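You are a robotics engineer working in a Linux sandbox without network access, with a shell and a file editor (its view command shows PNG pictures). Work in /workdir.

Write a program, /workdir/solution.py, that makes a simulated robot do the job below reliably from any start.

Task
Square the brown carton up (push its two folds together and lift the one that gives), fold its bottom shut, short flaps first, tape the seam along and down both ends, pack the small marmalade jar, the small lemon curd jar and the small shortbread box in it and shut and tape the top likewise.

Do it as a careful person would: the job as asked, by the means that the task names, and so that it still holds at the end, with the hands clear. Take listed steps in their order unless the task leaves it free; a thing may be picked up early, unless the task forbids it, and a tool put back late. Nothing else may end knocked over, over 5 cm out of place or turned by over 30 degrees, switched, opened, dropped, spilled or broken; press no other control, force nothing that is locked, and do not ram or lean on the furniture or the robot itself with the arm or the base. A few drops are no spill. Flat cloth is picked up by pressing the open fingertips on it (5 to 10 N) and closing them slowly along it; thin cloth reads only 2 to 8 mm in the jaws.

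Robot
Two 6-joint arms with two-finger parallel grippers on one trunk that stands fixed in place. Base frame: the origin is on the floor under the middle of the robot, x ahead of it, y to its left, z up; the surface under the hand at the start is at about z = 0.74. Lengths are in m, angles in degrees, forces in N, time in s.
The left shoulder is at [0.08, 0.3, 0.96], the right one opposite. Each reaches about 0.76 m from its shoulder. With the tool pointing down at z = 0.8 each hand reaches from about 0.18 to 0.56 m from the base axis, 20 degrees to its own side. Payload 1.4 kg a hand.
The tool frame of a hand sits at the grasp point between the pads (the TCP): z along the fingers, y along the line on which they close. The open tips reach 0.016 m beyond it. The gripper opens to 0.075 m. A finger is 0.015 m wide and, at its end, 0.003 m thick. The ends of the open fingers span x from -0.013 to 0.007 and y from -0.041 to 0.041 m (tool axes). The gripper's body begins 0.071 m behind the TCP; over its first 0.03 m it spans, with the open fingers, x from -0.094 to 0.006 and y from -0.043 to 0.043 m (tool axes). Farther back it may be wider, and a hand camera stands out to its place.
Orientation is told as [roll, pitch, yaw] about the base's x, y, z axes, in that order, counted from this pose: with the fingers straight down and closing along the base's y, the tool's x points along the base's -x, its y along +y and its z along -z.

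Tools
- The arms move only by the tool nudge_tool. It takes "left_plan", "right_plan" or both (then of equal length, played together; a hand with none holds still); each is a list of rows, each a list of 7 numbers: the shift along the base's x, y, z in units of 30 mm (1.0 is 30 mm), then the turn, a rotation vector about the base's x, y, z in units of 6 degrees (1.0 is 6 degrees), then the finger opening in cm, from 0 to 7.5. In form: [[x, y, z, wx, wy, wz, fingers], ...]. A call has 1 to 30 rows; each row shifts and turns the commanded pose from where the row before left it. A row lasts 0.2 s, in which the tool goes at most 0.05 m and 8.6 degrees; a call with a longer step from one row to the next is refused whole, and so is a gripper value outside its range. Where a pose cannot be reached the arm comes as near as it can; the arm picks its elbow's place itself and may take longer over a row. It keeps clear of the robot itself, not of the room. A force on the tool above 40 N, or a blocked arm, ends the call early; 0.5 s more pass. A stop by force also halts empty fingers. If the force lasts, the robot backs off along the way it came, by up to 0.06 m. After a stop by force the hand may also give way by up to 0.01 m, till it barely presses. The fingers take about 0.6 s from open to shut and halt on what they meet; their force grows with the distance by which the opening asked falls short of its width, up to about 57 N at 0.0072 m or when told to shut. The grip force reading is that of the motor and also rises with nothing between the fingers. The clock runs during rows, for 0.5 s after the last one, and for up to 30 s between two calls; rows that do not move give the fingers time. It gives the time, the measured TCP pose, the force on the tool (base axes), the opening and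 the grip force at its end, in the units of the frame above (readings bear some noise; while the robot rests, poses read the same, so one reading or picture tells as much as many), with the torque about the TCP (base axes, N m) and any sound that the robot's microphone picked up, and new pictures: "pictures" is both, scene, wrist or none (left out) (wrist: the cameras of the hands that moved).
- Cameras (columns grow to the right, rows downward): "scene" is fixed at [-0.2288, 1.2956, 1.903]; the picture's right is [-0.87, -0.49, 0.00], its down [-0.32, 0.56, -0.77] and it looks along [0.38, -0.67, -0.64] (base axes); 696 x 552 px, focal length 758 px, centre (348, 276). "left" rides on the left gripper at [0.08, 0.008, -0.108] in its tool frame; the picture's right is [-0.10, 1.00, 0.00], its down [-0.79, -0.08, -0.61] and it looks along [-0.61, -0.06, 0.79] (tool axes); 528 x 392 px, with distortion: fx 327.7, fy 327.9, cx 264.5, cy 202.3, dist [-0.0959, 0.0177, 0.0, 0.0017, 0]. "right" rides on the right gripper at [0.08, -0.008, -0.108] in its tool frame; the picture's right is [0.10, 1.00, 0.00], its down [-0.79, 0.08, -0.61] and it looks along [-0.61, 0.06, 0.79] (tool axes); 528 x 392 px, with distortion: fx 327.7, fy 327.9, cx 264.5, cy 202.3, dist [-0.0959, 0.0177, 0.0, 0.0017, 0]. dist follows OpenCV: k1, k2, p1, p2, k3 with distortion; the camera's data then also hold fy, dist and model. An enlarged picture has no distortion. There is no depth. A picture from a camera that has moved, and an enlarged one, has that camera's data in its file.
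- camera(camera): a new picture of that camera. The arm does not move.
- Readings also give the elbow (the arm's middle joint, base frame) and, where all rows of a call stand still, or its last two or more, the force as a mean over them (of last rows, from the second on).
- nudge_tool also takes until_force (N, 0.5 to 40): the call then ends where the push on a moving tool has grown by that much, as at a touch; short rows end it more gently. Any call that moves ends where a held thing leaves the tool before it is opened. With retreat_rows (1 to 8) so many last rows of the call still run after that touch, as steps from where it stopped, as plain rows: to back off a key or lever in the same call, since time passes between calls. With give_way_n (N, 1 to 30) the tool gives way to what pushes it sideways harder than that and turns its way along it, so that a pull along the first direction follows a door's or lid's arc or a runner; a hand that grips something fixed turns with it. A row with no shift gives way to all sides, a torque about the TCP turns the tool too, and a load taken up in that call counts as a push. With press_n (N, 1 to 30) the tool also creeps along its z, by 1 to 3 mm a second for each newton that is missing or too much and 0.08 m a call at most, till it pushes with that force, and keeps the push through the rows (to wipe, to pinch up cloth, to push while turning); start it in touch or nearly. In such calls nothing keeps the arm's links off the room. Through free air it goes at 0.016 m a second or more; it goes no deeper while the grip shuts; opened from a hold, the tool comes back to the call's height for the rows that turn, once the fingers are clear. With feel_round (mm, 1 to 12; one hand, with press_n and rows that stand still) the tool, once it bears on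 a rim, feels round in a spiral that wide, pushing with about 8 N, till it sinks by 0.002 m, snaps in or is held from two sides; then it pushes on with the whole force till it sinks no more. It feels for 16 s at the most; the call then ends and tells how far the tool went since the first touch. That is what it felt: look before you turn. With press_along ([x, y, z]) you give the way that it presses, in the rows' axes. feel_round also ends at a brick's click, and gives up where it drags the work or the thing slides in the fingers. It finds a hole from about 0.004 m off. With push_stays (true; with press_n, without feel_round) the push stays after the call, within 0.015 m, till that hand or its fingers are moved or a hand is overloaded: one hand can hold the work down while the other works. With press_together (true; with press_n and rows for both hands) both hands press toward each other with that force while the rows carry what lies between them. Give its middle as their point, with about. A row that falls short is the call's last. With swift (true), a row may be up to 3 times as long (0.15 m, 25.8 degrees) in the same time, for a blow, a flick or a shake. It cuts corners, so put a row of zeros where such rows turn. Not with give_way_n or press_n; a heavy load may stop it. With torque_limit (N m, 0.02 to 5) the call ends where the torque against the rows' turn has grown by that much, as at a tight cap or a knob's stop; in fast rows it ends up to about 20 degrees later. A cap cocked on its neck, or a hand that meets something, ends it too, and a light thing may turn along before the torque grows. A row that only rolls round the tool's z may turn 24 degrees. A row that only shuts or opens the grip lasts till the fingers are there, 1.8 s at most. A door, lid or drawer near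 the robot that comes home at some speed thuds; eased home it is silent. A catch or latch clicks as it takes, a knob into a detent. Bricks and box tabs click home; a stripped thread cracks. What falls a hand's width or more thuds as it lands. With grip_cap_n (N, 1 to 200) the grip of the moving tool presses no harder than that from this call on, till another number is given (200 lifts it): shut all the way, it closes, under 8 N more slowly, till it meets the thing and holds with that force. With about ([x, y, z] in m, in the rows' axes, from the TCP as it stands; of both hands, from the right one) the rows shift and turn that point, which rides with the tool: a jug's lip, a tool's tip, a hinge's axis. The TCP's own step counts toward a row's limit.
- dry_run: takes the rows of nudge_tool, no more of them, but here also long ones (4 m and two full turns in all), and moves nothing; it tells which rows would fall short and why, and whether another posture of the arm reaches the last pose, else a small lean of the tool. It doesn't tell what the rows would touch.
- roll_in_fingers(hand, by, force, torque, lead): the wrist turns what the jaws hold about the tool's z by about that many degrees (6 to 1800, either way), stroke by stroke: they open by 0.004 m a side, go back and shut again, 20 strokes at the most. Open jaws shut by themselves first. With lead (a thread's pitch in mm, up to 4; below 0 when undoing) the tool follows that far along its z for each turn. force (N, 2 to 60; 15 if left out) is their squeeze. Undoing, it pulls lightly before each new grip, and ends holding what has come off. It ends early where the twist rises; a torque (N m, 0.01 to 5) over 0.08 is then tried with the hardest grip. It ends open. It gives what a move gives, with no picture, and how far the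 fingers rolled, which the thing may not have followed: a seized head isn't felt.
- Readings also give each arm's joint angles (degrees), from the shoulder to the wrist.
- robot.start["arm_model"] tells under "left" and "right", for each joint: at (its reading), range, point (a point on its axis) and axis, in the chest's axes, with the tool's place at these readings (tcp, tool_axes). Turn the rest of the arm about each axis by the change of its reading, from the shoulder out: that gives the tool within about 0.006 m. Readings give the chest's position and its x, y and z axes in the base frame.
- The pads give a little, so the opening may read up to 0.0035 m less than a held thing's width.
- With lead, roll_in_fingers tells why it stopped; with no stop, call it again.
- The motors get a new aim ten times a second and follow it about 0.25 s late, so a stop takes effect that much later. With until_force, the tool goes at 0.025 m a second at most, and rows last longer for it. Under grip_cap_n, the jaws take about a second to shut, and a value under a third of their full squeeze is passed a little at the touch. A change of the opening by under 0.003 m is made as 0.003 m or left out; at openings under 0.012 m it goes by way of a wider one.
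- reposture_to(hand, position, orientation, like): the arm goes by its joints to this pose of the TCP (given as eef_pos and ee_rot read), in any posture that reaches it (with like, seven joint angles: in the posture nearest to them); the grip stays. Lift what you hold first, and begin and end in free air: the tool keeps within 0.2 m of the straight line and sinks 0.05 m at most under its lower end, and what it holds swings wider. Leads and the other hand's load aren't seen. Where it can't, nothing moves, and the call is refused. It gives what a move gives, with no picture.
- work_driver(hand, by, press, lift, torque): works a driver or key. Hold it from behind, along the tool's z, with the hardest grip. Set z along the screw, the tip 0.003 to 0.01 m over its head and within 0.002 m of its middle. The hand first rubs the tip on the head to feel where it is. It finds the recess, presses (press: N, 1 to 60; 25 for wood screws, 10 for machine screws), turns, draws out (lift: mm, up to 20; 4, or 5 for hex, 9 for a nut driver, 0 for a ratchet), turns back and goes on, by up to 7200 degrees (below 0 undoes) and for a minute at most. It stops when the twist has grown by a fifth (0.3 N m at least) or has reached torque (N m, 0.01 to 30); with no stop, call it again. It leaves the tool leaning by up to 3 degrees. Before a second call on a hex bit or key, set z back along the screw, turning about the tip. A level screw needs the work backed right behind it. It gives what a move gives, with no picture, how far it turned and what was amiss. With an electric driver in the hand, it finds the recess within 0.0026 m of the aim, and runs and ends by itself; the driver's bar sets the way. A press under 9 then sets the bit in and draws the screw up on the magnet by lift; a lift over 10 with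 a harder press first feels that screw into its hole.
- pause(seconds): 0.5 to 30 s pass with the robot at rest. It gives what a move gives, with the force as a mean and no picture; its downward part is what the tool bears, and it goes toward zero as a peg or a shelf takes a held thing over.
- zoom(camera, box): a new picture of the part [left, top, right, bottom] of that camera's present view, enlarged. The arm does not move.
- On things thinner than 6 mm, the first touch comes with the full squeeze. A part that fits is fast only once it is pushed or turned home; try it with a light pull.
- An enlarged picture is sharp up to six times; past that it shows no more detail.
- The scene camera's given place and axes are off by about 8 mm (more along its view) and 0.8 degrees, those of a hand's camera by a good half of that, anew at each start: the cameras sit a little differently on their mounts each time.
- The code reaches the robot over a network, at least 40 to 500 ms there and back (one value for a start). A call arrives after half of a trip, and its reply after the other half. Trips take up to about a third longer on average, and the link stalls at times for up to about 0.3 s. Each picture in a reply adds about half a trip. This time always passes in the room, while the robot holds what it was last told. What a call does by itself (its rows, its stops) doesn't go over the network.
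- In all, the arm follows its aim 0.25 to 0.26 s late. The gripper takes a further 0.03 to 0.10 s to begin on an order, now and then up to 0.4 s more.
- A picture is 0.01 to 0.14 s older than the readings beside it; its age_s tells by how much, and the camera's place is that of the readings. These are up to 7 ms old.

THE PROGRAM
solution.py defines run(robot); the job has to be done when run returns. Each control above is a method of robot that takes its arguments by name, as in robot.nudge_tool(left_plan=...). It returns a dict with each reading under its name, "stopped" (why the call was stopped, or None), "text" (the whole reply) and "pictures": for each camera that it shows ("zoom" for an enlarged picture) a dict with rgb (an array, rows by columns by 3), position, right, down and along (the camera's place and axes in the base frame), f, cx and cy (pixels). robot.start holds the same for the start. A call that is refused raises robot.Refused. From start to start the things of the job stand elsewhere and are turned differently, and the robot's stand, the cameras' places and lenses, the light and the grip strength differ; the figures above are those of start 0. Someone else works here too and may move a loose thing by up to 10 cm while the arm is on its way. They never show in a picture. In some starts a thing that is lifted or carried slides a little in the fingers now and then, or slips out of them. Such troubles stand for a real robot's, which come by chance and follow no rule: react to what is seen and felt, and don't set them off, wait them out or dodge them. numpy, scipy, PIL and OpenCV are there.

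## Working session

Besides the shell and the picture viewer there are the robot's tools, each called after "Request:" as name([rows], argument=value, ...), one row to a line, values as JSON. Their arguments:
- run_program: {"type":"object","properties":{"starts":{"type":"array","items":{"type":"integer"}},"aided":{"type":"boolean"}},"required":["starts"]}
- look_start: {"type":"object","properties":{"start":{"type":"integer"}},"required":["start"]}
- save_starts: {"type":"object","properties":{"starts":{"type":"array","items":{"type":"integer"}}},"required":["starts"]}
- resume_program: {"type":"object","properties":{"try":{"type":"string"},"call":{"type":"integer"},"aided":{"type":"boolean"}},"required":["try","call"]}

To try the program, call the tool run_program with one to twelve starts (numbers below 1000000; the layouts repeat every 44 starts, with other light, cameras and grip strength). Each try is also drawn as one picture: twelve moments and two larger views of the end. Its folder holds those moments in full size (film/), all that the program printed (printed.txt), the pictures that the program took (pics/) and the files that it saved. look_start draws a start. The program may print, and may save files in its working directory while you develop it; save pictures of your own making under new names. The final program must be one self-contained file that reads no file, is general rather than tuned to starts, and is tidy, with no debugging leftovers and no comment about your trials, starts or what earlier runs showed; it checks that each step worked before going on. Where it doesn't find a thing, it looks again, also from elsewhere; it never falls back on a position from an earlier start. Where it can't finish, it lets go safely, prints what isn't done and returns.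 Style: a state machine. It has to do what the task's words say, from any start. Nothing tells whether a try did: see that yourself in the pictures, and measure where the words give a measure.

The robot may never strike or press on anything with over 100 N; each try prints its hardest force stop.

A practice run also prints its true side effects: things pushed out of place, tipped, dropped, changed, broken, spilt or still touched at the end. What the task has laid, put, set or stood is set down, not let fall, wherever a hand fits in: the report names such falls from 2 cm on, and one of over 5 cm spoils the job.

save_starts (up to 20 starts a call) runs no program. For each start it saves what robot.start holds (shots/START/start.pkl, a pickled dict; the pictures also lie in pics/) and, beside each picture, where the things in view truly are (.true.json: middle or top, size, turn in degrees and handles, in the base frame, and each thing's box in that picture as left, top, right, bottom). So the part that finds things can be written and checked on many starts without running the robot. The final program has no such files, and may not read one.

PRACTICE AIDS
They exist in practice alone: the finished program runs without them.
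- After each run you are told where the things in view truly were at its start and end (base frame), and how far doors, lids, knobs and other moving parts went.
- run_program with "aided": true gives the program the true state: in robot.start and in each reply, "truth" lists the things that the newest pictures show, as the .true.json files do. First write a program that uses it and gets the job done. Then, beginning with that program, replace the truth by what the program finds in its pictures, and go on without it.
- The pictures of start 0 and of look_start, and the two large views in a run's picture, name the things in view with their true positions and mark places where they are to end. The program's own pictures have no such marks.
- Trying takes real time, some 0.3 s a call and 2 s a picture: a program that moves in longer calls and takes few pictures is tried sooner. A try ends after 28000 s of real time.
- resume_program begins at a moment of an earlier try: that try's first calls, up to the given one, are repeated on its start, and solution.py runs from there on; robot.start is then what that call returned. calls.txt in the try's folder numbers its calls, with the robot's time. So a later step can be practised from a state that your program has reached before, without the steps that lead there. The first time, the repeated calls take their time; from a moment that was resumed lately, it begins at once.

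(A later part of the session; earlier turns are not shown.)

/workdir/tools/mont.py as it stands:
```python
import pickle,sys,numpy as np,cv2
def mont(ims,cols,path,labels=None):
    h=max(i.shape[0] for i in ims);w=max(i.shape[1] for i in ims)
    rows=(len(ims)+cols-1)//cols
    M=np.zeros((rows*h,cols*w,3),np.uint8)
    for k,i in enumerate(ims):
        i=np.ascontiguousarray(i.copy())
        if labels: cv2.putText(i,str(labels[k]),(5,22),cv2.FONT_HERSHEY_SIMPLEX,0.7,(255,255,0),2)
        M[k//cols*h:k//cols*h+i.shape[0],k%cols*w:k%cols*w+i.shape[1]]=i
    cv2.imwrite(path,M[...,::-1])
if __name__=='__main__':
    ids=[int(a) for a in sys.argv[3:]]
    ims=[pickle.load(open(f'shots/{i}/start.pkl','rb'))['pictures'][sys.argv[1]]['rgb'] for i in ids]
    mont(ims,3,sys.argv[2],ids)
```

```bash
cd /workdir; cat fin/d_things.py fin/e_box.py
```

```text
# ---------------------------------------------------------------- finding things

CELL = 0.005
GRID = np.stack(np.meshgrid(np.arange(0.0, 1.0, CELL), np.arange(-0.8, 0.8, CELL), [0.0], indexing="ij"), -1)[:, :, 0]


def cuboid(low, high):
    return np.array(list(itertools.product(*zip(low, high))), float)


def drum(x, y, radius, low, high):
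    return np.array([vec(x, y, z) + radius * heading(a) for a in range(0, 360, 20) for z in (low, high)])


def outline(pixels):
    return cv2.convexHull(np.int32(np.round(pixels * 8)))


def agreement(views, parts):
    """How well the pictures bear out convex parts (corners and a colour each): a score, and the share of them that fits."""
    score = fitting = seen = 0
    middles = np.array([corners.mean(0) for corners, _ in parts])
    for view in views:
        pixels = [view.project(corners) for corners, _ in parts]
        low = np.maximum(np.vstack(pixels).min(0) - 2, 0).astype(int)
        high = np.minimum(np.vstack(pixels).max(0) + 3, view.free.shape[::-1]).astype(int)
        if (high - low).min() < 3:
            continue
        window, drawn = np.s_[low[1]:high[1], low[0]:high[0]], np.zeros((high - low)[::-1], np.uint8)
        for i in np.argsort(-norm(middles - view.pose[:3, 3], axis=1)).tolist():
            cv2.fillConvexPoly(drawn, outline(pixels[i] - low), i + 1, shift=3)
        for colour in {colour for _, colour in parts}:
            inside = cv2.LUT(drawn, np.uint8([0] + [c == colour for _, c in parts] + [0] * (255 - len(parts)))) & view.free[window]
            count = cv2.countNonZero(inside)
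            fitting, seen = fitting + count * cv2.mean(view.evidence(colour)[window], inside)[0], seen + count
        border = cv2.morphologyEx(drawn, cv2.MORPH_GRADIENT, np.uint8([[0, 1, 0], [1, 1, 1], [0, 1, 0]]))
        score += cv2.countNonZero(border) * cv2.mean(view.evidence("edge")[window], border)[0]
    return score + fitting, fitting / (seen + 100)


def fit(views, shape, guess, steps):
    """The numbers, from `guess` on, for which the pictures best bear out shape(numbers), and how well they do."""
    best, found = agreement(views, shape(guess)), np.array(guess, float)
    moves = [d * sign for d in np.diag(steps) if d.any() for sign in (1, -1)]
    for scale in (1, 0.5, 0.25, 0.12, 0.06):
        for _ in range(12):
            before = found
            for d in moves + [None]:
                trial = 2 * found - before if d is None else found + scale * d
                score = agreement(views, shape(trial))
                if score[0] > best[0]:
                    best, found = score, trial
            if found is before:
                break
    return found, best


def from_above(views, colour, height):
    """A map of the table: how much the pictures speak for a colour at this height over each place."""
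    points = GRID + EZ * (TABLE + height)
    return sum(v.sample(v.evidence(colour), points) for v in views) / (sum(v.sample(v.free, points) for v in views) + 0.3)


class Thing:
    """A rigid thing: its coloured parts, its bulk, the turn after which it looks the same and, once it is found, its pose."""

    def __init__(self, name, parts, bulk, period, least_share, hand=None, width=0.0, weight=0.0):
        self.name, self.parts, self.bulk, self.period, self.least_share = name, parts, bulk, period, least_share
        self.hand, self.width, self.weight = hand, width, weight
        self.pose, self.balls = None, []
        for low, high in np.array(bulk, float):
            counts = np.ceil((high - low) / 0.04)
            cell = (high - low) / counts
            self.balls += [(*(low + (index + vec(0.5, 0.5, 0.5)) * cell), 0.36 * norm(cell)) for index in np.ndindex(*counts.astype(int))]
        self.balls = np.array(self.balls)

    def blocks(self, T=None):
        return [block(self.pose if T is None else T, low, high) for low, high in self.bulk]

    def refine(self, views, T):
        """The pose near T that the pictures bear out best, and the share of the thing that fits there."""
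        def moved(change):
            return shifted(T, vec(*change[:2], 0)) @ pose(0 * EZ, rot(EZ, change[2]))

        corners = apply(T, np.vstack([corners for corners, _ in self.parts]))[None]
        best = sorted(views, key=lambda v: -v.sample(v.free, corners).mean() / apart(v.pose, T)[0])[:6]
        steps = (0.012, 0.012, 6 if self.period > 90 else 0)
        change, score = fit(best, lambda c: [(apply(moved(c), corners), colour) for corners, colour in self.parts], (0, 0, 0), steps)
        return moved(change), score[1]

    def search(self, views, allowed):
        """The likeliest pose with its middle in the allowed part of the map, and the share of the thing that fits there."""
        maps, best = [from_above(views, colour, corners[:, 2].max()) for corners, colour in self.parts], (-np.inf,)
        for turn in range(0, self.period, 6 if self.period > 90 else 90):
            drawn = np.zeros((111, 111), np.uint8)
            for i, (corners, _) in enumerate(self.parts):
                cv2.fillConvexPoly(drawn, outline((corners @ rot(EZ, turn).T)[:, 1::-1] / CELL + 55), i + 1, shift=3)
            around = np.float32(cv2.dilate(drawn, np.ones((9, 9))) > 0) - (cv2.dilate(drawn, np.ones((5, 5))) > 0)
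            score = sum(cv2.filter2D(m, -1, np.float32(drawn == i + 1)) for i, m in enumerate(maps))
            score = np.where(allowed, score - 0.5 * cv2.filter2D(np.maximum(maps[-1], 0), -1, around), -np.inf)
            best = max(best, (score.max(), *GRID.reshape(-1, 3)[score.argmax(), :2], turn))
        return self.refine(views, on_table(*best[1:]))


def jar(name, filling, lid):
    parts = [(drum(0, 0, 0.024, 0.003, 0.04), filling), (drum(0, 0, 0.0205, 0.05, 0.062), lid)]
    return Thing(name, parts, [((-0.024, -0.024, 0), (0.024, 0.024, 0.062))], 30, 0.22, "left", 0.041, 1.2)


def shortbread():
    low, high = (-0.055, -0.025, 0), (0.055, 0.025, 0.04)
    parts = [(cuboid(low, high), "green"), (cuboid((*low[:2], 0.04), high), "printed green")]
    return Thing("shortbread box", parts, [(low, high)], 180, 0.15, "right", 0.049, 1.0)


def tape_gun():
    """Its x runs from the handle to the roller."""
    parts = [(cuboid((-0.1535, -0.028, 0.013), (-0.025, -0.004, 0.045)), "red"), (drum(0.0365, 0.0095, 0.053, 0.005, 0.053), "amber"),
             (drum(0.0365, 0.0095, 0.036, 0.053, 0.055), "red")]
    bulk = [((-0.154, -0.03, 0.01), (-0.02, -0.002, 0.047)), ((-0.017, -0.045, 0), (0.09, 0.063, 0.058)), ((0.09, -0.063, 0), (0.154, -0.01, 0.058))]
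    return Thing("tape gun", parts, bulk, 360, 0.45, "right", 0.022, 4.5)


def flat_carton():
    """Its x runs from the fold under the short wall to the fold under the long one."""
    low, high = (-0.172, -0.1165, 0), (0.172, 0.1165, 0.011)
    return Thing("carton", [(cuboid(low, high), "card")], [(low, high)], 180, 0.6)


def leaflet():
    """It is known by the line where its foot meets the table; its x points the way it leans."""
    parts = [(cuboid((-0.025, -0.23, 0), (0, 0.23, 0)), "table"), (cuboid((0, -0.21, 0), (0.025, 0.21, 0)), "no table")]
    parts += [(cuboid((0, 0.212 * s, 0), (0.012, 0.23 * s, 0)), "table") for s in (1, -1)]
    return Thing("leaflet", parts, [((0.6 * z, -0.215, z), (0.2, 0.215, z + 0.03)) for z in np.arange(0, 0.27, 0.03)], 360, 0.3)


# ---------------------------------------------------------------- the squared carton

LONG, SHORT, FLAP = 0.102, 0.072, 0.071
TALL, LOW = 0.162, 0.0945
INWARD = {"left": EX, "right": -EX, "front": EY, "back": -EY}


class Box:
    """The squared carton. Its frame has x along the seam, z out of the end being worked on, and its origin between that end's hinges.

    It is TALL while it stands on its unfolded top flaps and LOW once its bottom is shut. Lying, it has its back wall uppermost.
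    """

    def __init__(self, place, depth, lying, skew=0.0):
        self.place, self.depth, self.lying, self.skew = vec(*place), depth, lying, skew
        self.flaps = dict.fromkeys(INWARD, 0.0)
        self.taped = {"left": False, "right": False}

    def numbers(self):
        return vec(*self.place, self.skew, *self.flaps.values())

    def take(self, numbers):
        self.place, self.skew, self.flaps = numbers[:3], numbers[3], dict(zip(INWARD, numbers[4:]))

    def swap_ends(self):
        """Count the left end as the right one, and the front as the back."""
        self.take(self.numbers()[[0, 1, 2, 3, 5, 4, 7, 6]] + 180 * np.eye(8)[2])
        self.taped = dict(zip(("right", "left"), (self.taped["left"], self.taped["right"])))

    def frame(self, place=None, skew=None):
        ground, skew = on_table(*(self.place if place is None else place)), self.skew if skew is None else skew
        return ground @ (pose(EZ * (0.002 + SHORT * cos(skew)), rot(EX, 90)) if self.lying else pose(EZ * self.depth))

    def back_frame(self):
        """The frame that it would have if it were pushed square with its back wall held."""
        return self.frame() @ pose(SHORT * vec(sin(self.skew), cos(self.skew) - 1, 0))

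    def middle(self):
        return apply(self.frame(), EZ * (0.03 - self.depth / 2))

    def shape(self, numbers):
        """The outer faces of each wall and its flap."""
        T, length, width = self.frame(numbers[:3], numbers[3]), EX * (LONG + 0.002), heading(90 - numbers[3]) * (SHORT + 0.002)
        faces = []
        for middle, half, sunk, angle in zip((-length, length, -width, width), (-width, width, length, -length), (0.004, 0.004, 0, 0), numbers[4:]):
            hinge = np.array([middle - half, middle + half]) - EZ * sunk
            flap = FLAP * (unit(vec(-half[1], half[0], 0)) * sin(angle) + EZ * cos(angle))
            faces += [np.vstack([hinge, hinge - EZ * (self.depth - sunk)]), np.vstack([hinge, hinge + flap])]
        return [(apply(T, face), "card") for face in faces]

    def blocks(self):
        half = vec(LONG + 0.002 + SHORT * abs(sin(self.skew)), SHORT + 0.002, 0)
        blocks = [block(self.frame(), -half - EZ * self.depth, half)]
        for (a, b, c, _), _ in self.shape(self.numbers())[1::2]:
            blocks.append(block(pose(a, aim(c - a, b - a)), (0, -0.003, 0), (norm(b - a), 0.003, FLAP)))
        return blocks

    def match(self, views):
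        """Bring its place, skew and flaps into line with the pictures. Gives the score and the share that fits."""
        numbers, _ = fit(views, self.shape, self.numbers(), (0.025, 0.025, 10, 0, 0, 0, 0, 0))
        if not self.lying:
            for i, expected in zip(range(4, 8), self.flaps.values()):
                trials = [np.where(np.arange(8) == i, angle, numbers) for angle in (expected, *range(-20, 101, 8))]
                numbers = max(trials, key=lambda trial: agreement(views, self.shape(trial))[0] - 1.5 * abs(trial[i] - expected))
        numbers, score = fit(views, self.shape, numbers, (0.008, 0.008, 4, 5, 6, 6, 6, 6))
        self.take(numbers)
        return score


# ---------------------------------------------------------------- how the hands meet the carton, in its frame


def pushing(side, angle):
    """The direction in which a flap, folded by this angle, is pushed further."""
    return INWARD[side] * cos(angle) - EZ * sin(angle)


def on_flap(side, along, radius, angle, gap):
    """A point on a folded flap: so far along its hinge, so far from it, and so far off its outer face."""
    hinge = -INWARD[side] * vec(LONG, SHORT, 0) - EZ * 0.004 * abs(INWARD[side][0])
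    return hinge + along + radius * pushing(side, angle - 90) - gap * pushing(side, angle)


def pinching(along, radius, slant, angle):
    """The pinch on the back flap, folded by this angle, for the hand on whose side the place `along` lies."""
    return pose(on_flap("back", EX * along, radius, angle, 0), rot(EX, angle) @ leaning(-np.sign(along) * EX, slant))


def on_short_flap(hand, angle, force=0.0, gap=0.0):
    """Shut fingertips on the short flap on this hand's side. The left ones push near the back wall, which the right hand holds."""
    s, early = SIDE[hand], np.interp(angle, (55, 105), (1, 0))
    along = EY * (0.005 * early + (0.045 if hand == "left" else -0.005))
    R = rot(EX, 5 + 5 * early) @ leaning(s * heading(s * (12 + 8 * early)), np.interp(angle, (0, 90, 138), (52, 46, 31)))
    return tip(on_flap(hand, along, 0.058, angle, 0.006 + gap), R), force * pushing(hand, angle)


def creasing(angle, force=0.0, aside=0 * EZ):
    """One fingertip on the left flap and the other outside the left wall, so that the flap can be squeezed right round."""
    p = on_flap("left", -0.04 * EY, np.interp(angle, (110, 150), (0.048, 0.044)), angle, 0.003)
    opening = p[0] + LONG + np.interp(angle, (100, 135, 165), (0.014, 0.008, 0.002))
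    return tip(p - EX * opening / 2 + aside, leaning(EY, 3)), -EZ * force, round(opening * 100, 2)


def on_front_flap(angle, force=0.0, gap=0.0):
    return tip(on_flap("front", 0.01 * EX, 0.055, angle, 0.006 + gap), leaning(heading(150), 50)), force * pushing("front", angle)


def across_seam(angle, roll=0.0, slant=52.0, gap=0.0):
    """One fingertip on the back flap; with that flap down, the other lies on the front flap."""
    R = rot(EX, roll) @ leaning(EX, slant)
    return tip(on_flap("back", -0.062 * EX, 0.05, angle, 0.0035 + gap) - R[:, 1] * 0.0245, R)


def round_corner(hand, bearing, diagonal, height, gap):
    """Open fingertips on both sides of an upright corner, about the carton's foot, with the left hand at this bearing."""
    s = SIDE[hand]
    own, mirror = 90 + s * (bearing - 90), vec(1, s, 1)
    swing = np.interp(own, (43, 65, 90, 137), (30, 12, 0, -20))
    p = heading(own + s * diagonal) * 0.1277 + heading(own) * gap - heading(own - swing) * 0.03
    return tip(p * mirror + EZ * height, leaning(-heading(own + swing) * mirror, 41))


def on_end_corner(hand, angle, gap=0.0, back=0.0):
    """Open fingertips on both sides of a front corner of the tall carton, about its foot, when it has rolled away by this angle."""
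    inward = SIDE[hand] * EX
    p = inward * (0.0204 - LONG - 0.002 - gap) + EY * (0.014 - SHORT - back) + EZ * 0.035
    T = tip(p, leaning(0.68 * EY + 0.733 * inward, np.interp(angle, (0, 90), (50, 100))))
    return shifted(turned(T, 0 * EZ, EX, -angle), EZ * (0.082 * cos(angle) + 0.074 * sin(angle) + 0.005 * sin(2 * angle)))


ROLLER = vec(0.1415, -0.0505, 0.029)
CARRYING_GRIP = pose(vec(-0.08, -0.016, 0.029), leaning(EX, 0))
TAPING_GRIP = pose(vec(-0.045, -0.016, 0.029), leaning(-EX, 0))


def taping(run, height, slant, ahead=0.0, down=0.0):
    """The gun's roller `run` past the seam's middle on its way to the left end, so high over the top, and the forces that it pushes with."""
    x = lean(EX, slant)
    R = np.column_stack([x, np.cross(-EY, x), -EY])
    return pose(vec(-run, 0, 0.002 + height) - R @ ROLLER, R) @ TAPING_GRIP, -EX * ahead - EZ * down


def item_grip(thing, pitch):
    return pose(EZ * (0.054 if thing.period < 90 else 0.036), leaning(-EX, pitch))


def packing_way(thing, packed_jars):
    """The poses of a thing, about the carton's foot, from above it to its place inside. The left third stays free for the left flap."""
    if thing.period > 90:
        stations = ((0.025, 0, 0.186, 0), (0.025, 0, 0.12, 0), (0.025, 0.005, 0.03, 0), (0.035, 0.034, 0.013, 10))
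        return [pose(vec(*p), rot(EX, roll)) for *p, roll in stations]
    end = (0.066, 0.012)[packed_jars]
    way_in = min(0, end - 0.035)
    stations = ((way_in, -0.015, 0.186, 0), (way_in, -0.015, 0.11, 0), (way_in, -0.04, 0.085, 0), (way_in, -0.04, 0.022, 0),
                (end, -0.04, 0.02, -12), (end, -0.04, 0.013, -12))
    return [pose(vec(*p), rot(EY, roll) @ rot(EZ, -90)) for *p, roll in stations]
```

```bash
cd /workdir; cat fin/f_bench.py; cat tools/load.py tools/fake.py tools/layouts.py
```

```text
# ---------------------------------------------------------------- the bench: what is where, looking, taking and setting down


class Bench(Mover):
    """The arms together with what is known of the table and the things on it."""

    def __init__(self, robot):
        super().__init__(robot)
        self.flat, self.leaflet, self.gun = flat_carton(), leaflet(), tape_gun()
        self.items = [shortbread(), jar("lemon curd jar", "curd", "yellow"), jar("marmalade jar", "marmalade", "orange")]
        self.edges, self.box, self.packed = None, None, []
        self.holding = dict.fromkeys(HANDS)

    def loose_things(self):
        things = [self.leaflet, self.gun, *self.items] + [self.flat] * (self.box is None)
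        return [t for t in things if t.pose is not None and t not in self.packed and t not in self.holding.values()]

    def obstacles(self, without=None):
        """The things on the table, and room for a wall beyond each of its sides."""
        blocks = [b for t in self.loose_things() + [self.box] if t not in (None, without) for b in t.blocks()]
        if self.edges:
            _, right, left = self.edges
            blocks += [block(np.eye(4), (0.1, y - 0.2, 0), (1.2, y + 0.2, 2)) for y in (right - 0.23, left + 0.23)]
        return blocks

    def on_top(self, points, margin):
        near, right, left = self.edges
        return (points[..., 0] > near + margin) & (points[..., 1] > right + margin) & (points[..., 1] < left - margin)

    def room(self, hand, T, blocks, opening=0.075, margin=4):
        """The least gap between the arm, with its tool at T, and the trunk or the blocks; -1 where it cannot get there."""
        if joint_margin(hand, T) < margin:
            return -1.0
        centres, radii = arm_balls(hand, solve_arm(hand, T), opening)
        return (distance_to(TRUNK + blocks, centres) - radii).min()

    # Looking

    def view(self, hand):
        return View(self.arms[hand], self.arms[OTHER[hand]], self.take(self.robot.camera(camera=hand))["pictures"][hand])

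    def vantage(self, hand, target, rises):
        """A pose from which this hand's camera has a good view of the target."""
        blocks, other = self.obstacles(), self.arms[OTHER[hand]].balls()
        for distance, rise, turn in itertools.product((0.43, 0.39, 0.35, 0.3), rises, (0, -15, 15, -30, 30)):
            T = gaze(target - lean(rot(EZ, turn * SIDE[hand]) @ outward(hand, target), 90 - rise) * distance, target)
            if self.room(hand, T, blocks, margin=6) > 0.03 and between_balls(arm_balls(hand, solve_arm(hand, T), 0.075), other).min() > 0.03:
                return T
        raise Trouble(f"the {hand} hand finds no place to look from")

    def look(self, target, hands=HANDS, rises=(45, 55, 65)):
        goals = {h: self.vantage(h, target, rises) for h in hands}
        goals = {h: T for h, T in goals.items() if apart(T, self.goal(h))[0] > 0.035 or self.arms[h].grip < 7.5}
        if goals:
            self.travel(grip=7.5, **goals)
        return [self.view(h) for h in hands]

    def survey_views(self, shift=0 * EZ):
        views = []
        for pair in zip(SURVEY, SURVEY[::-1]):
            mirrored = [(vec(1, SIDE[h], 1), *entry) for h, entry in zip(HANDS, pair)]
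            goals = {h: gaze((camera + shift) * m, vec(*target, TABLE + 0.02) * m, roll * m[1]) for h, (m, camera, target, roll) in zip(HANDS, mirrored)}
            try:
                self.travel(grip=7.5, **goals)
            except Trouble:
                continue
            views += [self.view(h) for h in HANDS]
        return views

    def find_table(self, views):
        for arm in self.arms.values():
            middle = GRID[60:120, 80:240] + EZ * TABLE
            hues = np.vstack([v.sample(v.hues(), middle)[v.sample(v.free, middle) > 0] for v in views if v.arm is arm])
            arm.tint = arm.tint + np.median(hues[np.abs(hues).max(1) < 0.15], 0)
        top = cv2.morphologyEx(np.uint8(from_above(views, "table", 0) > 0), cv2.MORPH_OPEN, np.ones((5, 5)))
        _, patches, sizes, _ = cv2.connectedComponentsWithStats(top)
        places = GRID[(sizes[patches, cv2.CC_STAT_AREA] > 2000) & (top > 0)]
        if len(places) < 6000:
            raise Trouble("the table is not seen")
        self.edges = (np.percentile(places[:, 0], 0.5), *np.percentile(places[:, 1], (0.3, 99.7)))

    def search(self, thing, views, within=9.0):
        """Look for a thing in these pictures, on the table and away from the others. Tells whether it is there."""
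        allowed = self.on_top(GRID, 0.0) & (distance_to(self.obstacles(thing), GRID + EZ * (TABLE + 0.005)) > 0.012)
        if thing.pose is not None:
            allowed &= norm(GRID - thing.pose[:3, 3] * LEVEL, axis=-1) < within
        T, share = thing.search(views, allowed & (GRID[..., 0] < 0.8))
        if share > thing.least_share:
            thing.pose = T
        return share > thing.least_share

    def find(self, thing, views, hands):
        """Find a thing where it should be, else near there, else anywhere from other places."""
        T, share = thing.refine(views, thing.pose)
        if share > thing.least_share + 0.1 and apart(T, thing.pose)[0] < 0.025:
            thing.pose = T
        elif not (self.search(thing, self.look(thing.pose[:3, 3], hands, (60, 70, 50)), 0.2) or self.search(thing, self.survey_views())):
            raise Trouble(f"the {thing.name} is not seen")

    def orient_flat(self, views):
        """Tell the flat carton's ends apart by the dark slits between the flaps of its upper layer."""
        def darkness(T):
            patch = apply(T, [[(x, y, 0.011) for x in np.arange(-0.045, -0.014, 0.001)] for y in np.r_[-0.11:-0.05:0.004, 0.054:0.114:0.004]])
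            lines = np.vstack([v.sample(v.rgb[..., 0], patch)[v.sample(v.free, patch).min(1) > 0] for v in views] + [np.ones((1, 31))])
            return (1 - lines.min(1) / np.median(lines, 1)).mean()

        self.flat.pose = max((self.flat.pose @ pose(0 * EZ, rot(EZ, turn)) for turn in (0, 180)), key=darkness)

    def see_flat(self):
        views = self.look(self.flat.pose[:3, 3], rises=(55, 65, 45))
        self.find(self.flat, views, HANDS)
        self.orient_flat(views)

    def see_box(self, hands=HANDS):
        """Find the squared carton with these hands' cameras; where it is not as expected, try other places and postures."""
        box = self.box
        expected = box.numbers()
        views = self.look(box.middle(), hands)
        score = box.match(views)
        if score[1] < 0.75 or norm(box.place[:2] - expected[:2]) > 0.04:
            views += self.look(box.middle(), hands, (62, 70, 55))
            found = []
            for box.lying, turn in itertools.product((box.lying, not box.lying), range(0, 360, 45)):
                numbers, score = fit(views, box.shape, expected + turn * np.eye(8)[2], (0.04, 0.04, 15, 0, 0, 0, 0, 0))
                found.append((score[0] * (1 - abs(wrap(numbers[2] - expected[2])) / 6000), box.lying, numbers))
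            _, box.lying, numbers = max(found, key=lambda entry: entry[0])
            box.take(numbers)
            score = box.match(views)
        if score[1] < 0.6:
            box.take(expected)
            raise Trouble("the carton is not seen")
        return views

    # Taking and setting down

    def free_places(self, thing, blocks, gap, turns, cost):
        """Poses in which the thing lies on the table with this gap to the blocks, the cheapest first."""
        x, y, turn = (a.ravel() for a in np.meshgrid(np.arange(0.2, 0.7, 0.02), np.arange(-0.1, 0.64, 0.02) * SIDE[thing.hand], turns))
        places = pose(np.column_stack([x, y, x * 0 + TABLE]), rot(EZ, turn))
        centres = thing.balls[:, :3] @ places[:, :3, :3].transpose(0, 2, 1) + places[:, None, :3, 3]
        fits = (self.on_top(centres, 0.03) & (centres[..., 0] > 0.21)).all(1)
        fits[fits] = (distance_to(blocks, centres[fits]) - thing.balls[:, 3]).min(1) > gap
        return sorted(places[fits], key=cost)

    def takes(self, thing, grips, rolls=(0,)):
        """The ways to take a thing: the turn of its pose that is meant, the grip that it ends in, and that grip as it is first made."""
        hand, blocks, ways = thing.hand, self.obstacles(thing), []
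        for roll, grip, turn in itertools.product(rolls, grips, range(0, 360, thing.period)):
            first = turned(grip, grip[:3, 3], EX, roll)
            T = thing.pose @ pose(0 * EZ, rot(EZ, turn)) @ first
            room = min(self.room(hand, U, blocks) for U in (T, self.hover(hand, T)))
            if room > 0.002:
                ways.append((abs(roll) + abs(grip[0, 2]) * 40 + abs(solve_arm(hand, T)[5]) / 9 + max(0, 0.02 - room) * 2000, turn, grip, first))
        return [way[1:] for way in sorted(ways, key=lambda way: way[0])]

    def hover(self, hand, T, distance=0.09):
        return eased(hand, shifted(T, unit(EZ - T[:3, 2]) * distance))

    def lift(self, thing, turn, grip, first):
        """Take a thing, after a last look at it from just above, and lift it off the table."""
        hand, arm, turn = thing.hand, self.arms[thing.hand], pose(0 * EZ, rot(EZ, turn))
        self.travel(grip=7.5, **{hand: self.hover(hand, thing.pose @ turn @ first)})
        planned = thing.pose
        self.find(thing, [self.view(hand)], [hand])
        if apart(planned, thing.pose)[0] > 0.025 or abs(wrap(azimuth(planned[:3, 0]) - azimuth(thing.pose[:3, 0]))) > 12:
            raise Trouble(f"the {thing.name} has been moved")
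        T = thing.pose @ turn @ first
        if apart(self.goal(hand), T)[0] > 0.12:
            self.travel(**{hand: self.hover(hand, T)})
        self.move(step=0.02, **{hand: [self.hover(hand, T, 0.035), T]})
        self.settle([hand], 0.0025)
        if abs(self.fingers(hand, 0, 200 if thing is self.gun else 30) - thing.width) > 0.0035:
            self.fingers(hand, 7.5)
            raise Trouble(f"the {thing.name} is not held right")
        self.holding[hand], self.grip_on = thing, grip
        balls = np.column_stack([apply(inv(grip), thing.balls[:, :3]), thing.balls[:, 3]])
        arm.carry([balls], thing.weight, apply(inv(grip), (-0.02 * (thing is self.gun), 0, 0.03)), apply(inv(grip), ROLLER * (thing is self.gun)))
        self.move(step=0.02, **{hand: eased(hand, shifted(T, EZ * 0.035))})

    def still_held(self, thing):
        return abs(self.width(thing.hand) - thing.width) < 0.006

    def release(self, thing, opening=7.5):
        """Let the table or the carton take the weight, then open the fingers."""
        hand = thing.hand
        self.arms[hand].carry()
        self.move(loose=True, **{hand: (self.goal(hand), -EZ * 2)})
        self.fingers(hand, opening)
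        self.holding[hand] = None

    def set_down(self, thing, place):
        hand, T = thing.hand, place @ self.grip_on
        self.travel(**{hand: eased(hand, shifted(T, EZ * 0.03))})
        thing.pose = place
        if not self.still_held(thing):
            raise Trouble(f"the {thing.name} has slipped")
        self.move(step=0.01, loose=True, **{hand: shifted(T, EZ * 0.002)})
        self.release(thing)
        self.move(loose=True, **{hand: self.hover(hand, T, 0.06)})

    def shift(self, thing, grips, places, next_grip=None, rolls=(0,)):
        """Move a thing to the first of the places that the hand can serve and where it can take it with the next grip."""
        hand, blocks, ways = thing.hand, self.obstacles(thing), self.takes(thing, grips, rolls)[:6]
        for place in places:
            for way in ways:
                if all(self.room(hand, place @ grip, blocks, margin=7) > 0.012 for grip in (way[1], way[1] if next_grip is None else next_grip)):
                    self.lift(thing, *way)
                    return self.set_down(thing, place)
        raise Trouble(f"there is no way to move the {thing.name}")
import glob,pickle,sys,os,time,json
src=''.join(open(f).read() for f in sorted(glob.glob('/workdir/fin/[a-z]_*.py')))
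exec(compile(src,'fin','exec'),globals())
np.set_printoptions(precision=3,suppress=True,linewidth=200); cv2.setNumThreads(1)
def log(*a): print(*a)
def mm(v): return np.round(np.asarray(v)*1000).astype(int)
sys.path.insert(0,'/workdir/tools')
from mont import mont
def survey(n,run='069',cal=True):
    d=glob.glob(f'/workdir/runs/{run}_start{n}')[0]; D=pickle.load(open(d+'/survey.pkl','rb')); start=pickle.load(open(f'/workdir/shots/{n}/start.pkl','rb'))
    arms={h:Arm(h,start) for h in HANDS}; V=[]
    fs=sorted(f for f in glob.glob(d+'/pics/*.png') if '/000_' not in f)
    V+=[View(arms[h],arms[OTHER[h]],start['pictures'][h]) for h in HANDS]
    for k in range(0,len(D['data']),2):
        for h,way,c in D['data'][k:k+2]: arms[h].way=way; arms[h].q=arms[h].joints(camera_pose(c)@inv(arms[h].mount))
        for (h,way,c),f in zip(D['data'][k:k+2],fs[k:k+2]):
            assert h in f; V.append(View(arms[h],arms[OTHER[h]],dict(c,rgb=cv2.imread(f)[...,::-1].copy())))
    pts=None
    if cal:
        f=f'/tmp/cal{run}_{n}.pkl'
        if cal=='new' or not os.path.exists(f):
            pts=calibrate(arms,V); pickle.dump((pts,[v.q for v in V],{h:(a.offset,a.mount_error) for h,a in arms.items()}),open(f,'wb'))
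        pts,qs,c=pickle.load(open(f,'rb'))
        for h in HANDS: arms[h].offset,arms[h].mount_error=c[h]
        for v,q in zip(V,qs): v.q=q; v.locate()
    return arms,V,D['truth'],pts
def fr(t): return on_table(*t['centre'][:2],t.get('yaw',0))
def tint(arms,V):
    for a in arms.values():
        P=GRID[60:120,80:240]+EZ*TABLE
        H=np.vstack([v.sample(v.hues(),P)[v.sample(v.free,P)>0] for v in V if v.arm is a]); a.tint=a.tint+np.median(H[np.abs(H).max(1)<.15],0)
def true_poses(tr,n):
    c=tr.get('brown carton') or [t for f in glob.glob(f'/workdir/shots/{n}/pics/*.true.json') for t in json.load(open(f))['things'] if t['name']=='brown carton']
    if isinstance(c,list): c=c[0] if c else None
    a,b=np.array(tr['brown carton left wall']['centre']),np.array(tr['brown carton back wall']['centre']); u=unit((b-a)*LEVEL)
    C=(a+b)/2+u*.015
    return {'carton':on_table(C[0],C[1],azimuth(u)),'gun':fr(tr['red tape gun']),'short':fr(tr['small shortbread box']),'marm':fr(tr['small marmalade jar']),'lemon':fr(tr['small lemon curd jar'])}
def draw(v,parts):
    im=v.rgb.copy()
    for c,_ in parts: cv2.polylines(im,[outline(v.project(c))],True,(0,255,255),1,cv2.LINE_AA,shift=3)
    return im
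"""offline check on an ideal robot: python3 tools/fake.py START [-v]"""
import sys,os,pickle,glob,re,runpy,json,time
exec(open('/workdir/fin/a_geometry.py').read()); exec(open('/workdir/fin/b_motion.py').read())
os.makedirs('/tmp/fake',exist_ok=True); os.chdir('/tmp/fake')
class Fake:
    class Refused(Exception): pass
    def __init__(s,n):
        s.n=n; s.start=pickle.load(open(f'/workdir/shots/{n}/start.pkl','rb')); s.T={h:read_pose(s.start,h) for h in HANDS}; s.W={h:.075 for h in HANDS}; s.t=0.; s.calls=0
        s.mount={h:inv(s.T[h])@camera_pose(s.start['pictures'][h]) for h in HANDS}
    def reply(s,**k):
        r=dict(clock=round(s.t,1),stopped=None,text='',pictures={},**k); s.calls+=1
        for h in HANDS:
            r[h+'_eef_pos']=s.T[h][:3,3]; r[h+'_ee_rot']=Rotation.from_matrix(s.T[h][:3,:3]@DOWN.T).as_euler('xyz',degrees=True); r[h+'_ft_force']=np.zeros(3); r[h+'_gripper_width']=s.W[h]
        return r
    def nudge_tool(s,left_plan=None,right_plan=None,**k):
        P={h:p for h,p in (('left',left_plan),('right',right_plan)) if p}
        for i in range(len(next(iter(P.values())))):
            for h,p in P.items():
                r=np.array(p[i]); s.T[h]=pose(s.T[h][:3,3]+r[:3]*.03,from_rotvec(r[3:6]*6)@s.T[h][:3,:3]); s.W[h]=r[6]/100
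                assert norm(r[:3])*.03<=.05 and norm(r[3:6])*6<=8.6 and 0<=r[6]<=7.5
            s.t+=.2
        s.t+=.7
        return s.reply()
    def pause(s,seconds): return s.reply()
    def camera(s,camera):
        r=s.reply(); C=s.T[camera]@s.mount[camera]; r['pictures']={camera:{**s.start['pictures'][camera],'position':C[:3,3],'right':C[:3,0],'down':C[:3,1],'along':C[:3,2]}}; s.t+=.3; return r
if __name__=='__main__':
  for n in [int(a) for a in sys.argv[1:] if a.isdigit()]:
    R=Fake(n); t=time.time(); runpy.run_path('/workdir/solution.py')['run'](R); print(n,'end t',round(R.t),'calls',R.calls,'cpu',round(time.time()-t)); print(open('log.txt').read()[-1500:] if '-v' in sys.argv else '',end='')
exec(open('/workdir/tools/load.py').read())
def layout(n):
    tr={t['name']:t for f in glob.glob(f'/workdir/shots/{n}/pics/*.true.json') for t in json.load(open(f))['things']}
    for f in glob.glob(f'/workdir/runs/069_start{n}/survey.pkl'): tr={**pickle.load(open(f,'rb'))['truth'],**tr}
    return tr
if __name__=='__main__':
  for n in range(44):
    tr=layout(n); g=lambda k:(np.round(np.array(tr[k]['centre'][:2])*100).astype(int).tolist(),int(tr[k].get('yaw',0))) if k in tr else None
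    L=tr.get('carton leaflet'); F=fr(L)@pose(vec(0,-.1,0)) if L else None
    print(n,'leaf foot',(np.round(F[:2,3]*100).astype(int).tolist(),int(L['yaw']+90)) if L else None,'C',g('brown carton'),'gun',g('red tape gun'),'sb',g('small shortbread box'),'jars',*[g(k) and g(k)[0] for k in ('small marmalade jar','small lemon curd jar')])
```

```bash
cd /workdir; sed -n 1,300p fin/g_job.py
```

```text
# ---------------------------------------------------------------- the job

REST = {h: pose(vec(0.27, 0.40 * SIDE[h], 0.97), leaning(heading(20 * SIDE[h]), 0)) for h in HANDS}
FOLDING_TURN, TAPING_TURN = -85.0, -70.0
TRIES_PER_STATE, MOST_STEPS = 5, 130


class Job(Bench):
    """A state machine. Each state does one step and checks it; `next_state` picks the following one from what is then known."""

    def __init__(self, robot):
        super().__init__(robot)
        self.setbacks = collections.Counter()
        self.spot = self.gun_home = self.gun_rest = self.pinch_frame = None
        self.unsure = False

    def run(self):
        for _ in range(MOST_STEPS):
            state = self.next_state()
            if state is None:
                break
            try:
                state()
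            except (Trouble, self.robot.Refused) as trouble:
                print(f"{state.__name__}: {trouble}")
                self.setbacks[state.__name__] += 1
                self.let_go()
                if self.setbacks[state.__name__] >= TRIES_PER_STATE:
                    break
        self.let_go()
        print("Not done: " + "; ".join(self.undone()) if self.undone() else "Done.")

    def next_state(self):
        box = self.box
        if self.spot is None:
            return self.survey
        if self.unsure:
            return self.take_stock
        if box is None:
            if any(map(self.in_the_way, self.items)):
                return self.park_item
            if self.gun_home is None or not self.takes(self.gun, [TAPING_GRIP]) or self.in_the_way(self.gun):
                return self.stage_gun
            return self.square_up if self.near(self.flat_place(), self.squaring_place(), 0.025, 7) else self.drag_flat
        if box.lying:
            return self.stand_up
        if box.depth == LOW and len(self.packed) < len(self.items):
            return self.pack if self.near(box.place, self.folding_place(), 0.04, 15) else self.bring_back
        if all(box.taped.values()):
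            if box.depth == LOW:
                return None if self.gun_is_home() else self.return_gun
            return self.roll_over if self.near(box.place, self.steering_goal(), 0.025, 7) else self.steer
        if self.holding["left"] == "seam":
            return self.tape
        if min(box.flaps["front"], box.flaps["back"]) > 75:
            return self.tape if self.near(box.place, self.steering_goal(), 0.025, 9) else self.steer
        if box.flaps["left"] < 35:
            return self.fold_left
        if box.flaps["left"] < 75 and max(box.flaps["front"], box.flaps["back"]) < 20:
            return self.crease_left
        return self.fold_long if self.holding["left"] == "flap" else self.fold_right

    def undone(self):
        box = self.box
        bottom, taped = box is not None and box.depth == LOW, box is not None and all(box.taped.values())
        steps = [("square the carton up", box is not None), ("shut and tape the bottom", bottom or taped)]
        steps += [(f"pack the {thing.name}", thing in self.packed) for thing in self.items]
        steps += [("shut and tape the top", bottom and taped), ("put the tape gun back", self.gun_is_home())]
        return [step for step, done in steps if not done]

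    # Where the work is done. All of it moves nearer where the leaflet stands close.

    def near(self, place, goal, distance, angle):
        return norm(place[:2] - goal[:2]) < distance and abs(wrap(place[2] - goal[2])) < angle

    def flat_place(self):
        return vec(*self.flat.pose[:2, 3], azimuth(self.flat.pose[:3, 0]))

    def squaring_place(self):
        return vec(min(0.415, self.spot - 0.135), 0.0, -90)

    def folding_place(self):
        return vec(min(0.37, self.spot - 0.11), 0.0, FOLDING_TURN)

    def taping_place(self):
        return vec(min(0.385, self.spot - 0.125), -0.05, TAPING_TURN)

    def steering_goal(self):
        return vec(min(0.38, self.spot - 0.135), 0.0, -90) if all(self.box.taped.values()) else self.taping_place()

    def work_zone(self):
        """The part of the table that the carton and the hands need."""
        x = self.folding_place()[0]
        blocks = [block(on_table(x, 0), (-0.3, -0.26, -0.1), (0.18, 0.31, 0.3))]
        if self.box is None:
            now, goal = self.flat_place(), self.squaring_place()
            for share in np.linspace(0, 1, 9):
                blocks.append(block(on_table(*(now + share * wrap(goal - now))), (-0.2, -0.14, -0.1), (0.2, 0.14, 0.3)))
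        return blocks

    def in_the_way(self, thing):
        blocks = self.work_zone() + (self.gun.blocks(self.gun_rest) if thing is not self.gun else [])
        return (distance_to(blocks, apply(thing.pose, thing.balls[:, :3])) - thing.balls[:, 3]).min() < 0

    def gun_is_home(self):
        return self.gun_home is None or (apart(self.gun.pose, self.gun_home)[0] < 0.035 and apart(self.gun.pose, self.gun_home)[1] < 20)

    # Getting ready

    def survey(self):
        """Look the table over, calibrate the arms by the pictures, and find everything."""
        views = self.survey_views(vec(0.01, -0.01, 0.012) * self.setbacks["survey"])
        calibrate(self.arms, views)
        for arm in self.arms.values():
            arm.goal = arm.place(self.last)
            arm.q = arm.joints(arm.goal)
        self.find_table(views)
        for thing in (self.flat, self.leaflet, self.gun, *self.items):
            if not self.search(thing, views):
                raise Trouble(f"the {thing.name} is not seen")
        self.orient_flat(views)
        foot = apply(self.leaflet.pose, [(0, y, 0) for y in np.linspace(-0.21, 0.21, 22)])
        self.spot = (foot[:, 0] + 1.5 * np.maximum(np.abs(foot[:, 1] + 0.02) - 0.12, 0)).min()
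        self.choose_gun_rest()

    def choose_gun_rest(self):
        """A place beside the work where the gun can wait, ready to be taken for taping."""
        blocks = self.work_zone() + self.leaflet.blocks()
        places = self.free_places(self.gun, blocks, 0.02, (160, 170, 180), lambda T: apart(T, on_table(0.38, -0.42, 170))[0] + abs(T[1, 0] - 0.17) / 9)
        self.gun_rest = next((T for T in places if self.room("right", T @ TAPING_GRIP, self.obstacles(self.gun)[-2:], margin=10) > 0.02), None)
        if self.gun_rest is None:
            raise Trouble("there is no room for the tape gun")

    def shift_item(self, thing, blocks, gap, must_be_handy):
        """Move an item clear of the blocks, if possible to where it can be taken with the fingers upright."""
        def cost(T):
            reach = norm((T[:3, 3] - shoulder(thing.hand)) * LEVEL)
            return apart(T, thing.pose)[0] + 5 * max(0, reach - 0.45) + 0.05 * (T[:3, 0] @ outward(thing.hand, T[:3, 3]))

        places = self.free_places(thing, blocks, gap, range(0, 360, 30), cost)
        grips = [item_grip(thing, pitch) for pitch in range(0, 51, 10)]
        self.shift(thing, grips, places, self.packing_grip(thing) if must_be_handy else None, (0, 12, -12, 24, -24) if thing.period > 90 else (0,))

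    def park_item(self):
        """Move the nearest item that lies where the work is to be done."""
        movable = [t for t in self.items if self.in_the_way(t)]
        thing = max(movable, key=lambda t: bool(self.takes(t, [item_grip(t, pitch) for pitch in (10, 30, 50)])) - t.pose[0, 3] / 9)
        spare = [(T, half + 0.03) for T, half in self.obstacles(thing)[:-2] + self.gun.blocks(self.gun_rest)]
        self.shift_item(thing, self.work_zone() + spare, 0.012, False)

    def carrying_grips(self):
        return [turned(CARRYING_GRIP, CARRYING_GRIP[:3, 3], EY, -pitch) for pitch in (0, 12, 24)]

    def lay_gun_across(self, grips, next_grip):
        """Lay the gun sideways to the arm: only so can the wrist take it from the other end."""
        def cost(T):
            return apart(T, self.gun.pose)[0] + abs(T[:3, 0] @ outward("right", T[:3, 3])) / 3

        self.shift(self.gun, grips, self.free_places(self.gun, self.obstacles(self.gun), 0.02, range(0, 360, 10), cost), next_grip)

    def stage_gun(self):
        """Bring the gun to its waiting place, changing the grip on the way."""
        if self.takes(self.gun, [TAPING_GRIP]):
            self.shift(self.gun, [TAPING_GRIP], [self.gun_rest])
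        else:
            self.lay_gun_across(self.carrying_grips(), TAPING_GRIP)

    def lift(self, thing, *way):
        super().lift(thing, *way)
        if thing is self.gun and self.gun_home is None:
            self.gun_home = thing.pose

    def drag_flat(self):
        """Slide the flat carton, under a fingertip of each hand, toward where it can be squared up."""
        self.see_flat()
        now, goal, blocks = self.flat_place(), self.squaring_place(), self.obstacles(self.flat)
        if any(map(self.in_the_way, self.items)):
            return
        turn = wrap(goal[2] - now[2])
        if abs(turn) > 50:
            goal, turn = vec(min(0.37, self.spot - 0.225), 0, 0), math.copysign(min(60, abs(turn) - 20), turn)
        shares = np.linspace(0, 1, 3 + int(abs(turn) / 12))
        paths = {}
        for hand in HANDS:
            s = SIDE[hand]
            tips = [vec(*(now + t * (goal - now))[:2], TABLE + 0.011) + s * 0.092 * heading(90 + (t - 0.5) * turn) for t in shares]
            options = [[tip(p, leaning(heading(-s * bearing), slant)) for p in tips] for bearing in (50, 70, 90, 110) for slant in (25, 35)]
            paths[hand] = max(options, key=lambda path: min(min(self.room(hand, T, blocks, 0), joint_margin(hand, T) / 400) for T in path))

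        def sliding(path):
            return [(B, 2.4 * unit(B[:3, 3] - A[:3, 3] + 1e-6) - EZ * 8) for A, B in zip(path, path[1:])] + [(path[-1], -EZ * 8)]

        self.travel(grip=0, **{h: shifted(p[0], EZ * 0.03) for h, p in paths.items()})
        self.move(step=0.012, **{h: [p[0], (p[0], -EZ * 8)] for h, p in paths.items()})
        self.move(step=0.012, **{h: sliding(p) for h, p in paths.items()})
        self.move(**{h: [p[-1], shifted(p[-1], EZ * 0.04)] for h, p in paths.items()})
        self.flat.pose = on_table(*goal[:2], now[2] + turn)
        self.see_flat()

    # Squaring up

    def square_up(self):
        """Stop the left fold with one hand, push the right fold at it with the other, and lift the right fold as it gives."""
        self.see_flat()
        if not self.near(self.flat_place(), self.squaring_place(), 0.035, 9):
            return
        frame = self.flat.pose

        def move(step=0.012, **paths):
            self.move(step=step, **{h: placed(frame, p) for h, p in paths.items()})

        def tip_at(hand):
            return tip_of(inv(frame) @ self.at(hand))

        stop, pusher = tip(vec(-0.182, 0, 0), aim(lean(EX, 48), -EY)), tip(vec(0.19, 0, 0), aim(lean(-EX, 35), -EY))
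        self.travel(grip=0, settle=0.003, left=frame @ shifted(stop, EZ * 0.025), right=frame @ shifted(pusher, EZ * 0.025))
        move(0.008, left=shifted(stop, -EZ * 0.008), right=shifted(pusher, -EZ * 0.008))
        stop, pusher = shifted(stop, EZ * tip_at("left")[2]), shifted(pusher, EZ * (tip_at("right")[2] + 0.005))
        move(left=(stop, -EZ * 8), right=pusher)
        move(0.006, right=shifted(pusher, -EX * 0.036))
        pusher = shifted(pusher, EX * (tip_at("right")[0] - 0.184) - EZ * 0.002)
        self.move(grip=0.8, rest=3, right=frame @ pusher)
        move(right=(pusher, -EZ * 4))
        move(left=(stop, EX * 3 - EZ * 8), right=(shifted(pusher, -EX * 0.004), -EX * 9 - EZ * 2))
        pusher = shifted(pusher, EX * (tip_at("right")[0] - tip_of(pusher)[0] + 0.002))

        def raised(angle, along=0.0, down=0.0):
            fold = 0.14 * vec(cos(angle), 0, sin(angle))
            return shifted(pusher, fold - vec(0.14, 0, 0.005)), -unit(fold + 0.2 * EX) * along - EZ * down

        move(left=(stop, EX * 21 - EZ * 8), right=(pusher, -EX * 25 - EZ * 2))
        move(0.006, right=raised(12, 25))
        move(0.008, left=[(stop, EX * push - EZ * 8) for push in (10, 6)], right=[raised(20, 14), raised(30, 9)])
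        move(left=(stop, EX * 3 - EZ * 8), right=[raised(40, 7), *(raised(angle, 6) for angle in (50, 60, 70, 80)), raised(88, down=6)])
        move(0.03, left=[shifted(stop, vec(-0.02, 0, 0.02)), shifted(stop, vec(-0.1, 0, 0.13))])
        move(right=[raised(angle, down=6) for angle in (98, 105, 113, 120, 128, 135)])
        move(right=[raised(125, down=3), raised(115, down=2), raised(105), shifted(raised(95)[0], EZ * 0.005), shifted(raised(80)[0], EZ * 0.05)])
        self.box = Box((*apply(frame, (-0.057, -0.0455, 0))[:2], self.flat_place()[2]), TALL, True, 10)
        self.take_stock()

    def stand_up(self):
        """Take the lying carton by its upper flap and stand it on the table, that end up."""
        box = self.box
        along, slant, tilts = ((0.045, 42, ((28, 0.02, 22), (26, 0, 20), (17, 0, 13), (8, 0, 6), (0, 0, 0))) if box.depth == TALL else
                               (0.03, 25, ((52, 0.012, 42), (40, 0.008, 30), (36, 0, 27), (24, 0, 18), (12, 0, 9), (0, 0, 0))))
        frame = box.back_frame()
        T = frame @ shifted(pinching(along, 0.045, slant, -22), -0.003 * EY)
        self.travel(grip=6, settle=0.003, right=shifted(T, frame[:3, :3] @ vec(0.01, -0.005, 0.048)))
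        self.move(step=0.015, right=T)
        self.pinch("right")
        box.lying, box.place = False, self.folding_place()
        goal = box.frame()
        edge = apply(goal, (0, -SHORT, -box.depth))
        path = [shifted(turned(goal, edge, goal[:3, 0], tilt), EZ * height) @ pinching(along, 0.045, slant, own - tilt) for tilt, height, own in tilts]
        lifted = [shifted(T, EZ * 0.03)] + [pose(T[:3, 3] + EZ * 0.1, frame[:3, :3] @ pinching(along, 0, slant, -48)[:3, :3])] * (box.depth == TALL)
        self.move(step=0.02, right=lifted + path[:-4])
        self.move(step=0.012, right=path[-4:])
        self.settle(["right"], 0.003, 1)
        self.move(right=(self.goal("right"), -EZ * 4))
        if box.depth == LOW:
            self.unpinch("right")
        self.see_box([h for h in HANDS if not self.holding[h]])

    # Folding the flaps

    def pinch(self, hand):
        if not 0.001 < self.fingers(hand, 0) < 0.006:
            self.fingers(hand, 5)
            raise Trouble(f"the {hand} hand has not got the flap")
        self.holding[hand] = "flap"

    def unpinch(self, hand, opening=6):
        self.move(loose=True, **{hand: self.goal(hand)})
        self.fingers(hand, opening)
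        self.holding[hand] = None

    def hold_back_flap(self):
        """Pinch the back flap with the right hand and draw the carton to where its flaps are folded."""
        box, hold = self.box, pinching(0.045, 0.045, 42, 0)
        T = box.back_frame() @ pinching(0.045, 0.045, 42, box.flaps["back"])
        self.travel(grip=6, settle=0.003, right=shifted(T, -0.06 * T[:3, 2]))
        self.move(step=0.02, right=T)
        self.pinch("right")
        box.place, box.flaps["back"] = self.folding_place(), 0.0
        self.move(step=0.012, deg=3, right=[(box.frame() @ hold, -EZ * 2), (box.frame() @ hold, -EZ * 4)])

    def bring_back(self):
        self.hold_back_flap()
        self.unpinch("right")
        self.see_box()

    def fold_left(self):
        """With the right hand holding the carton, push it square and fold the left flap in."""
        box = self.box
        if not self.holding["right"]:
            self.hold_back_flap()
            self.see_box(["left"])
        frame = box.back_frame()
```

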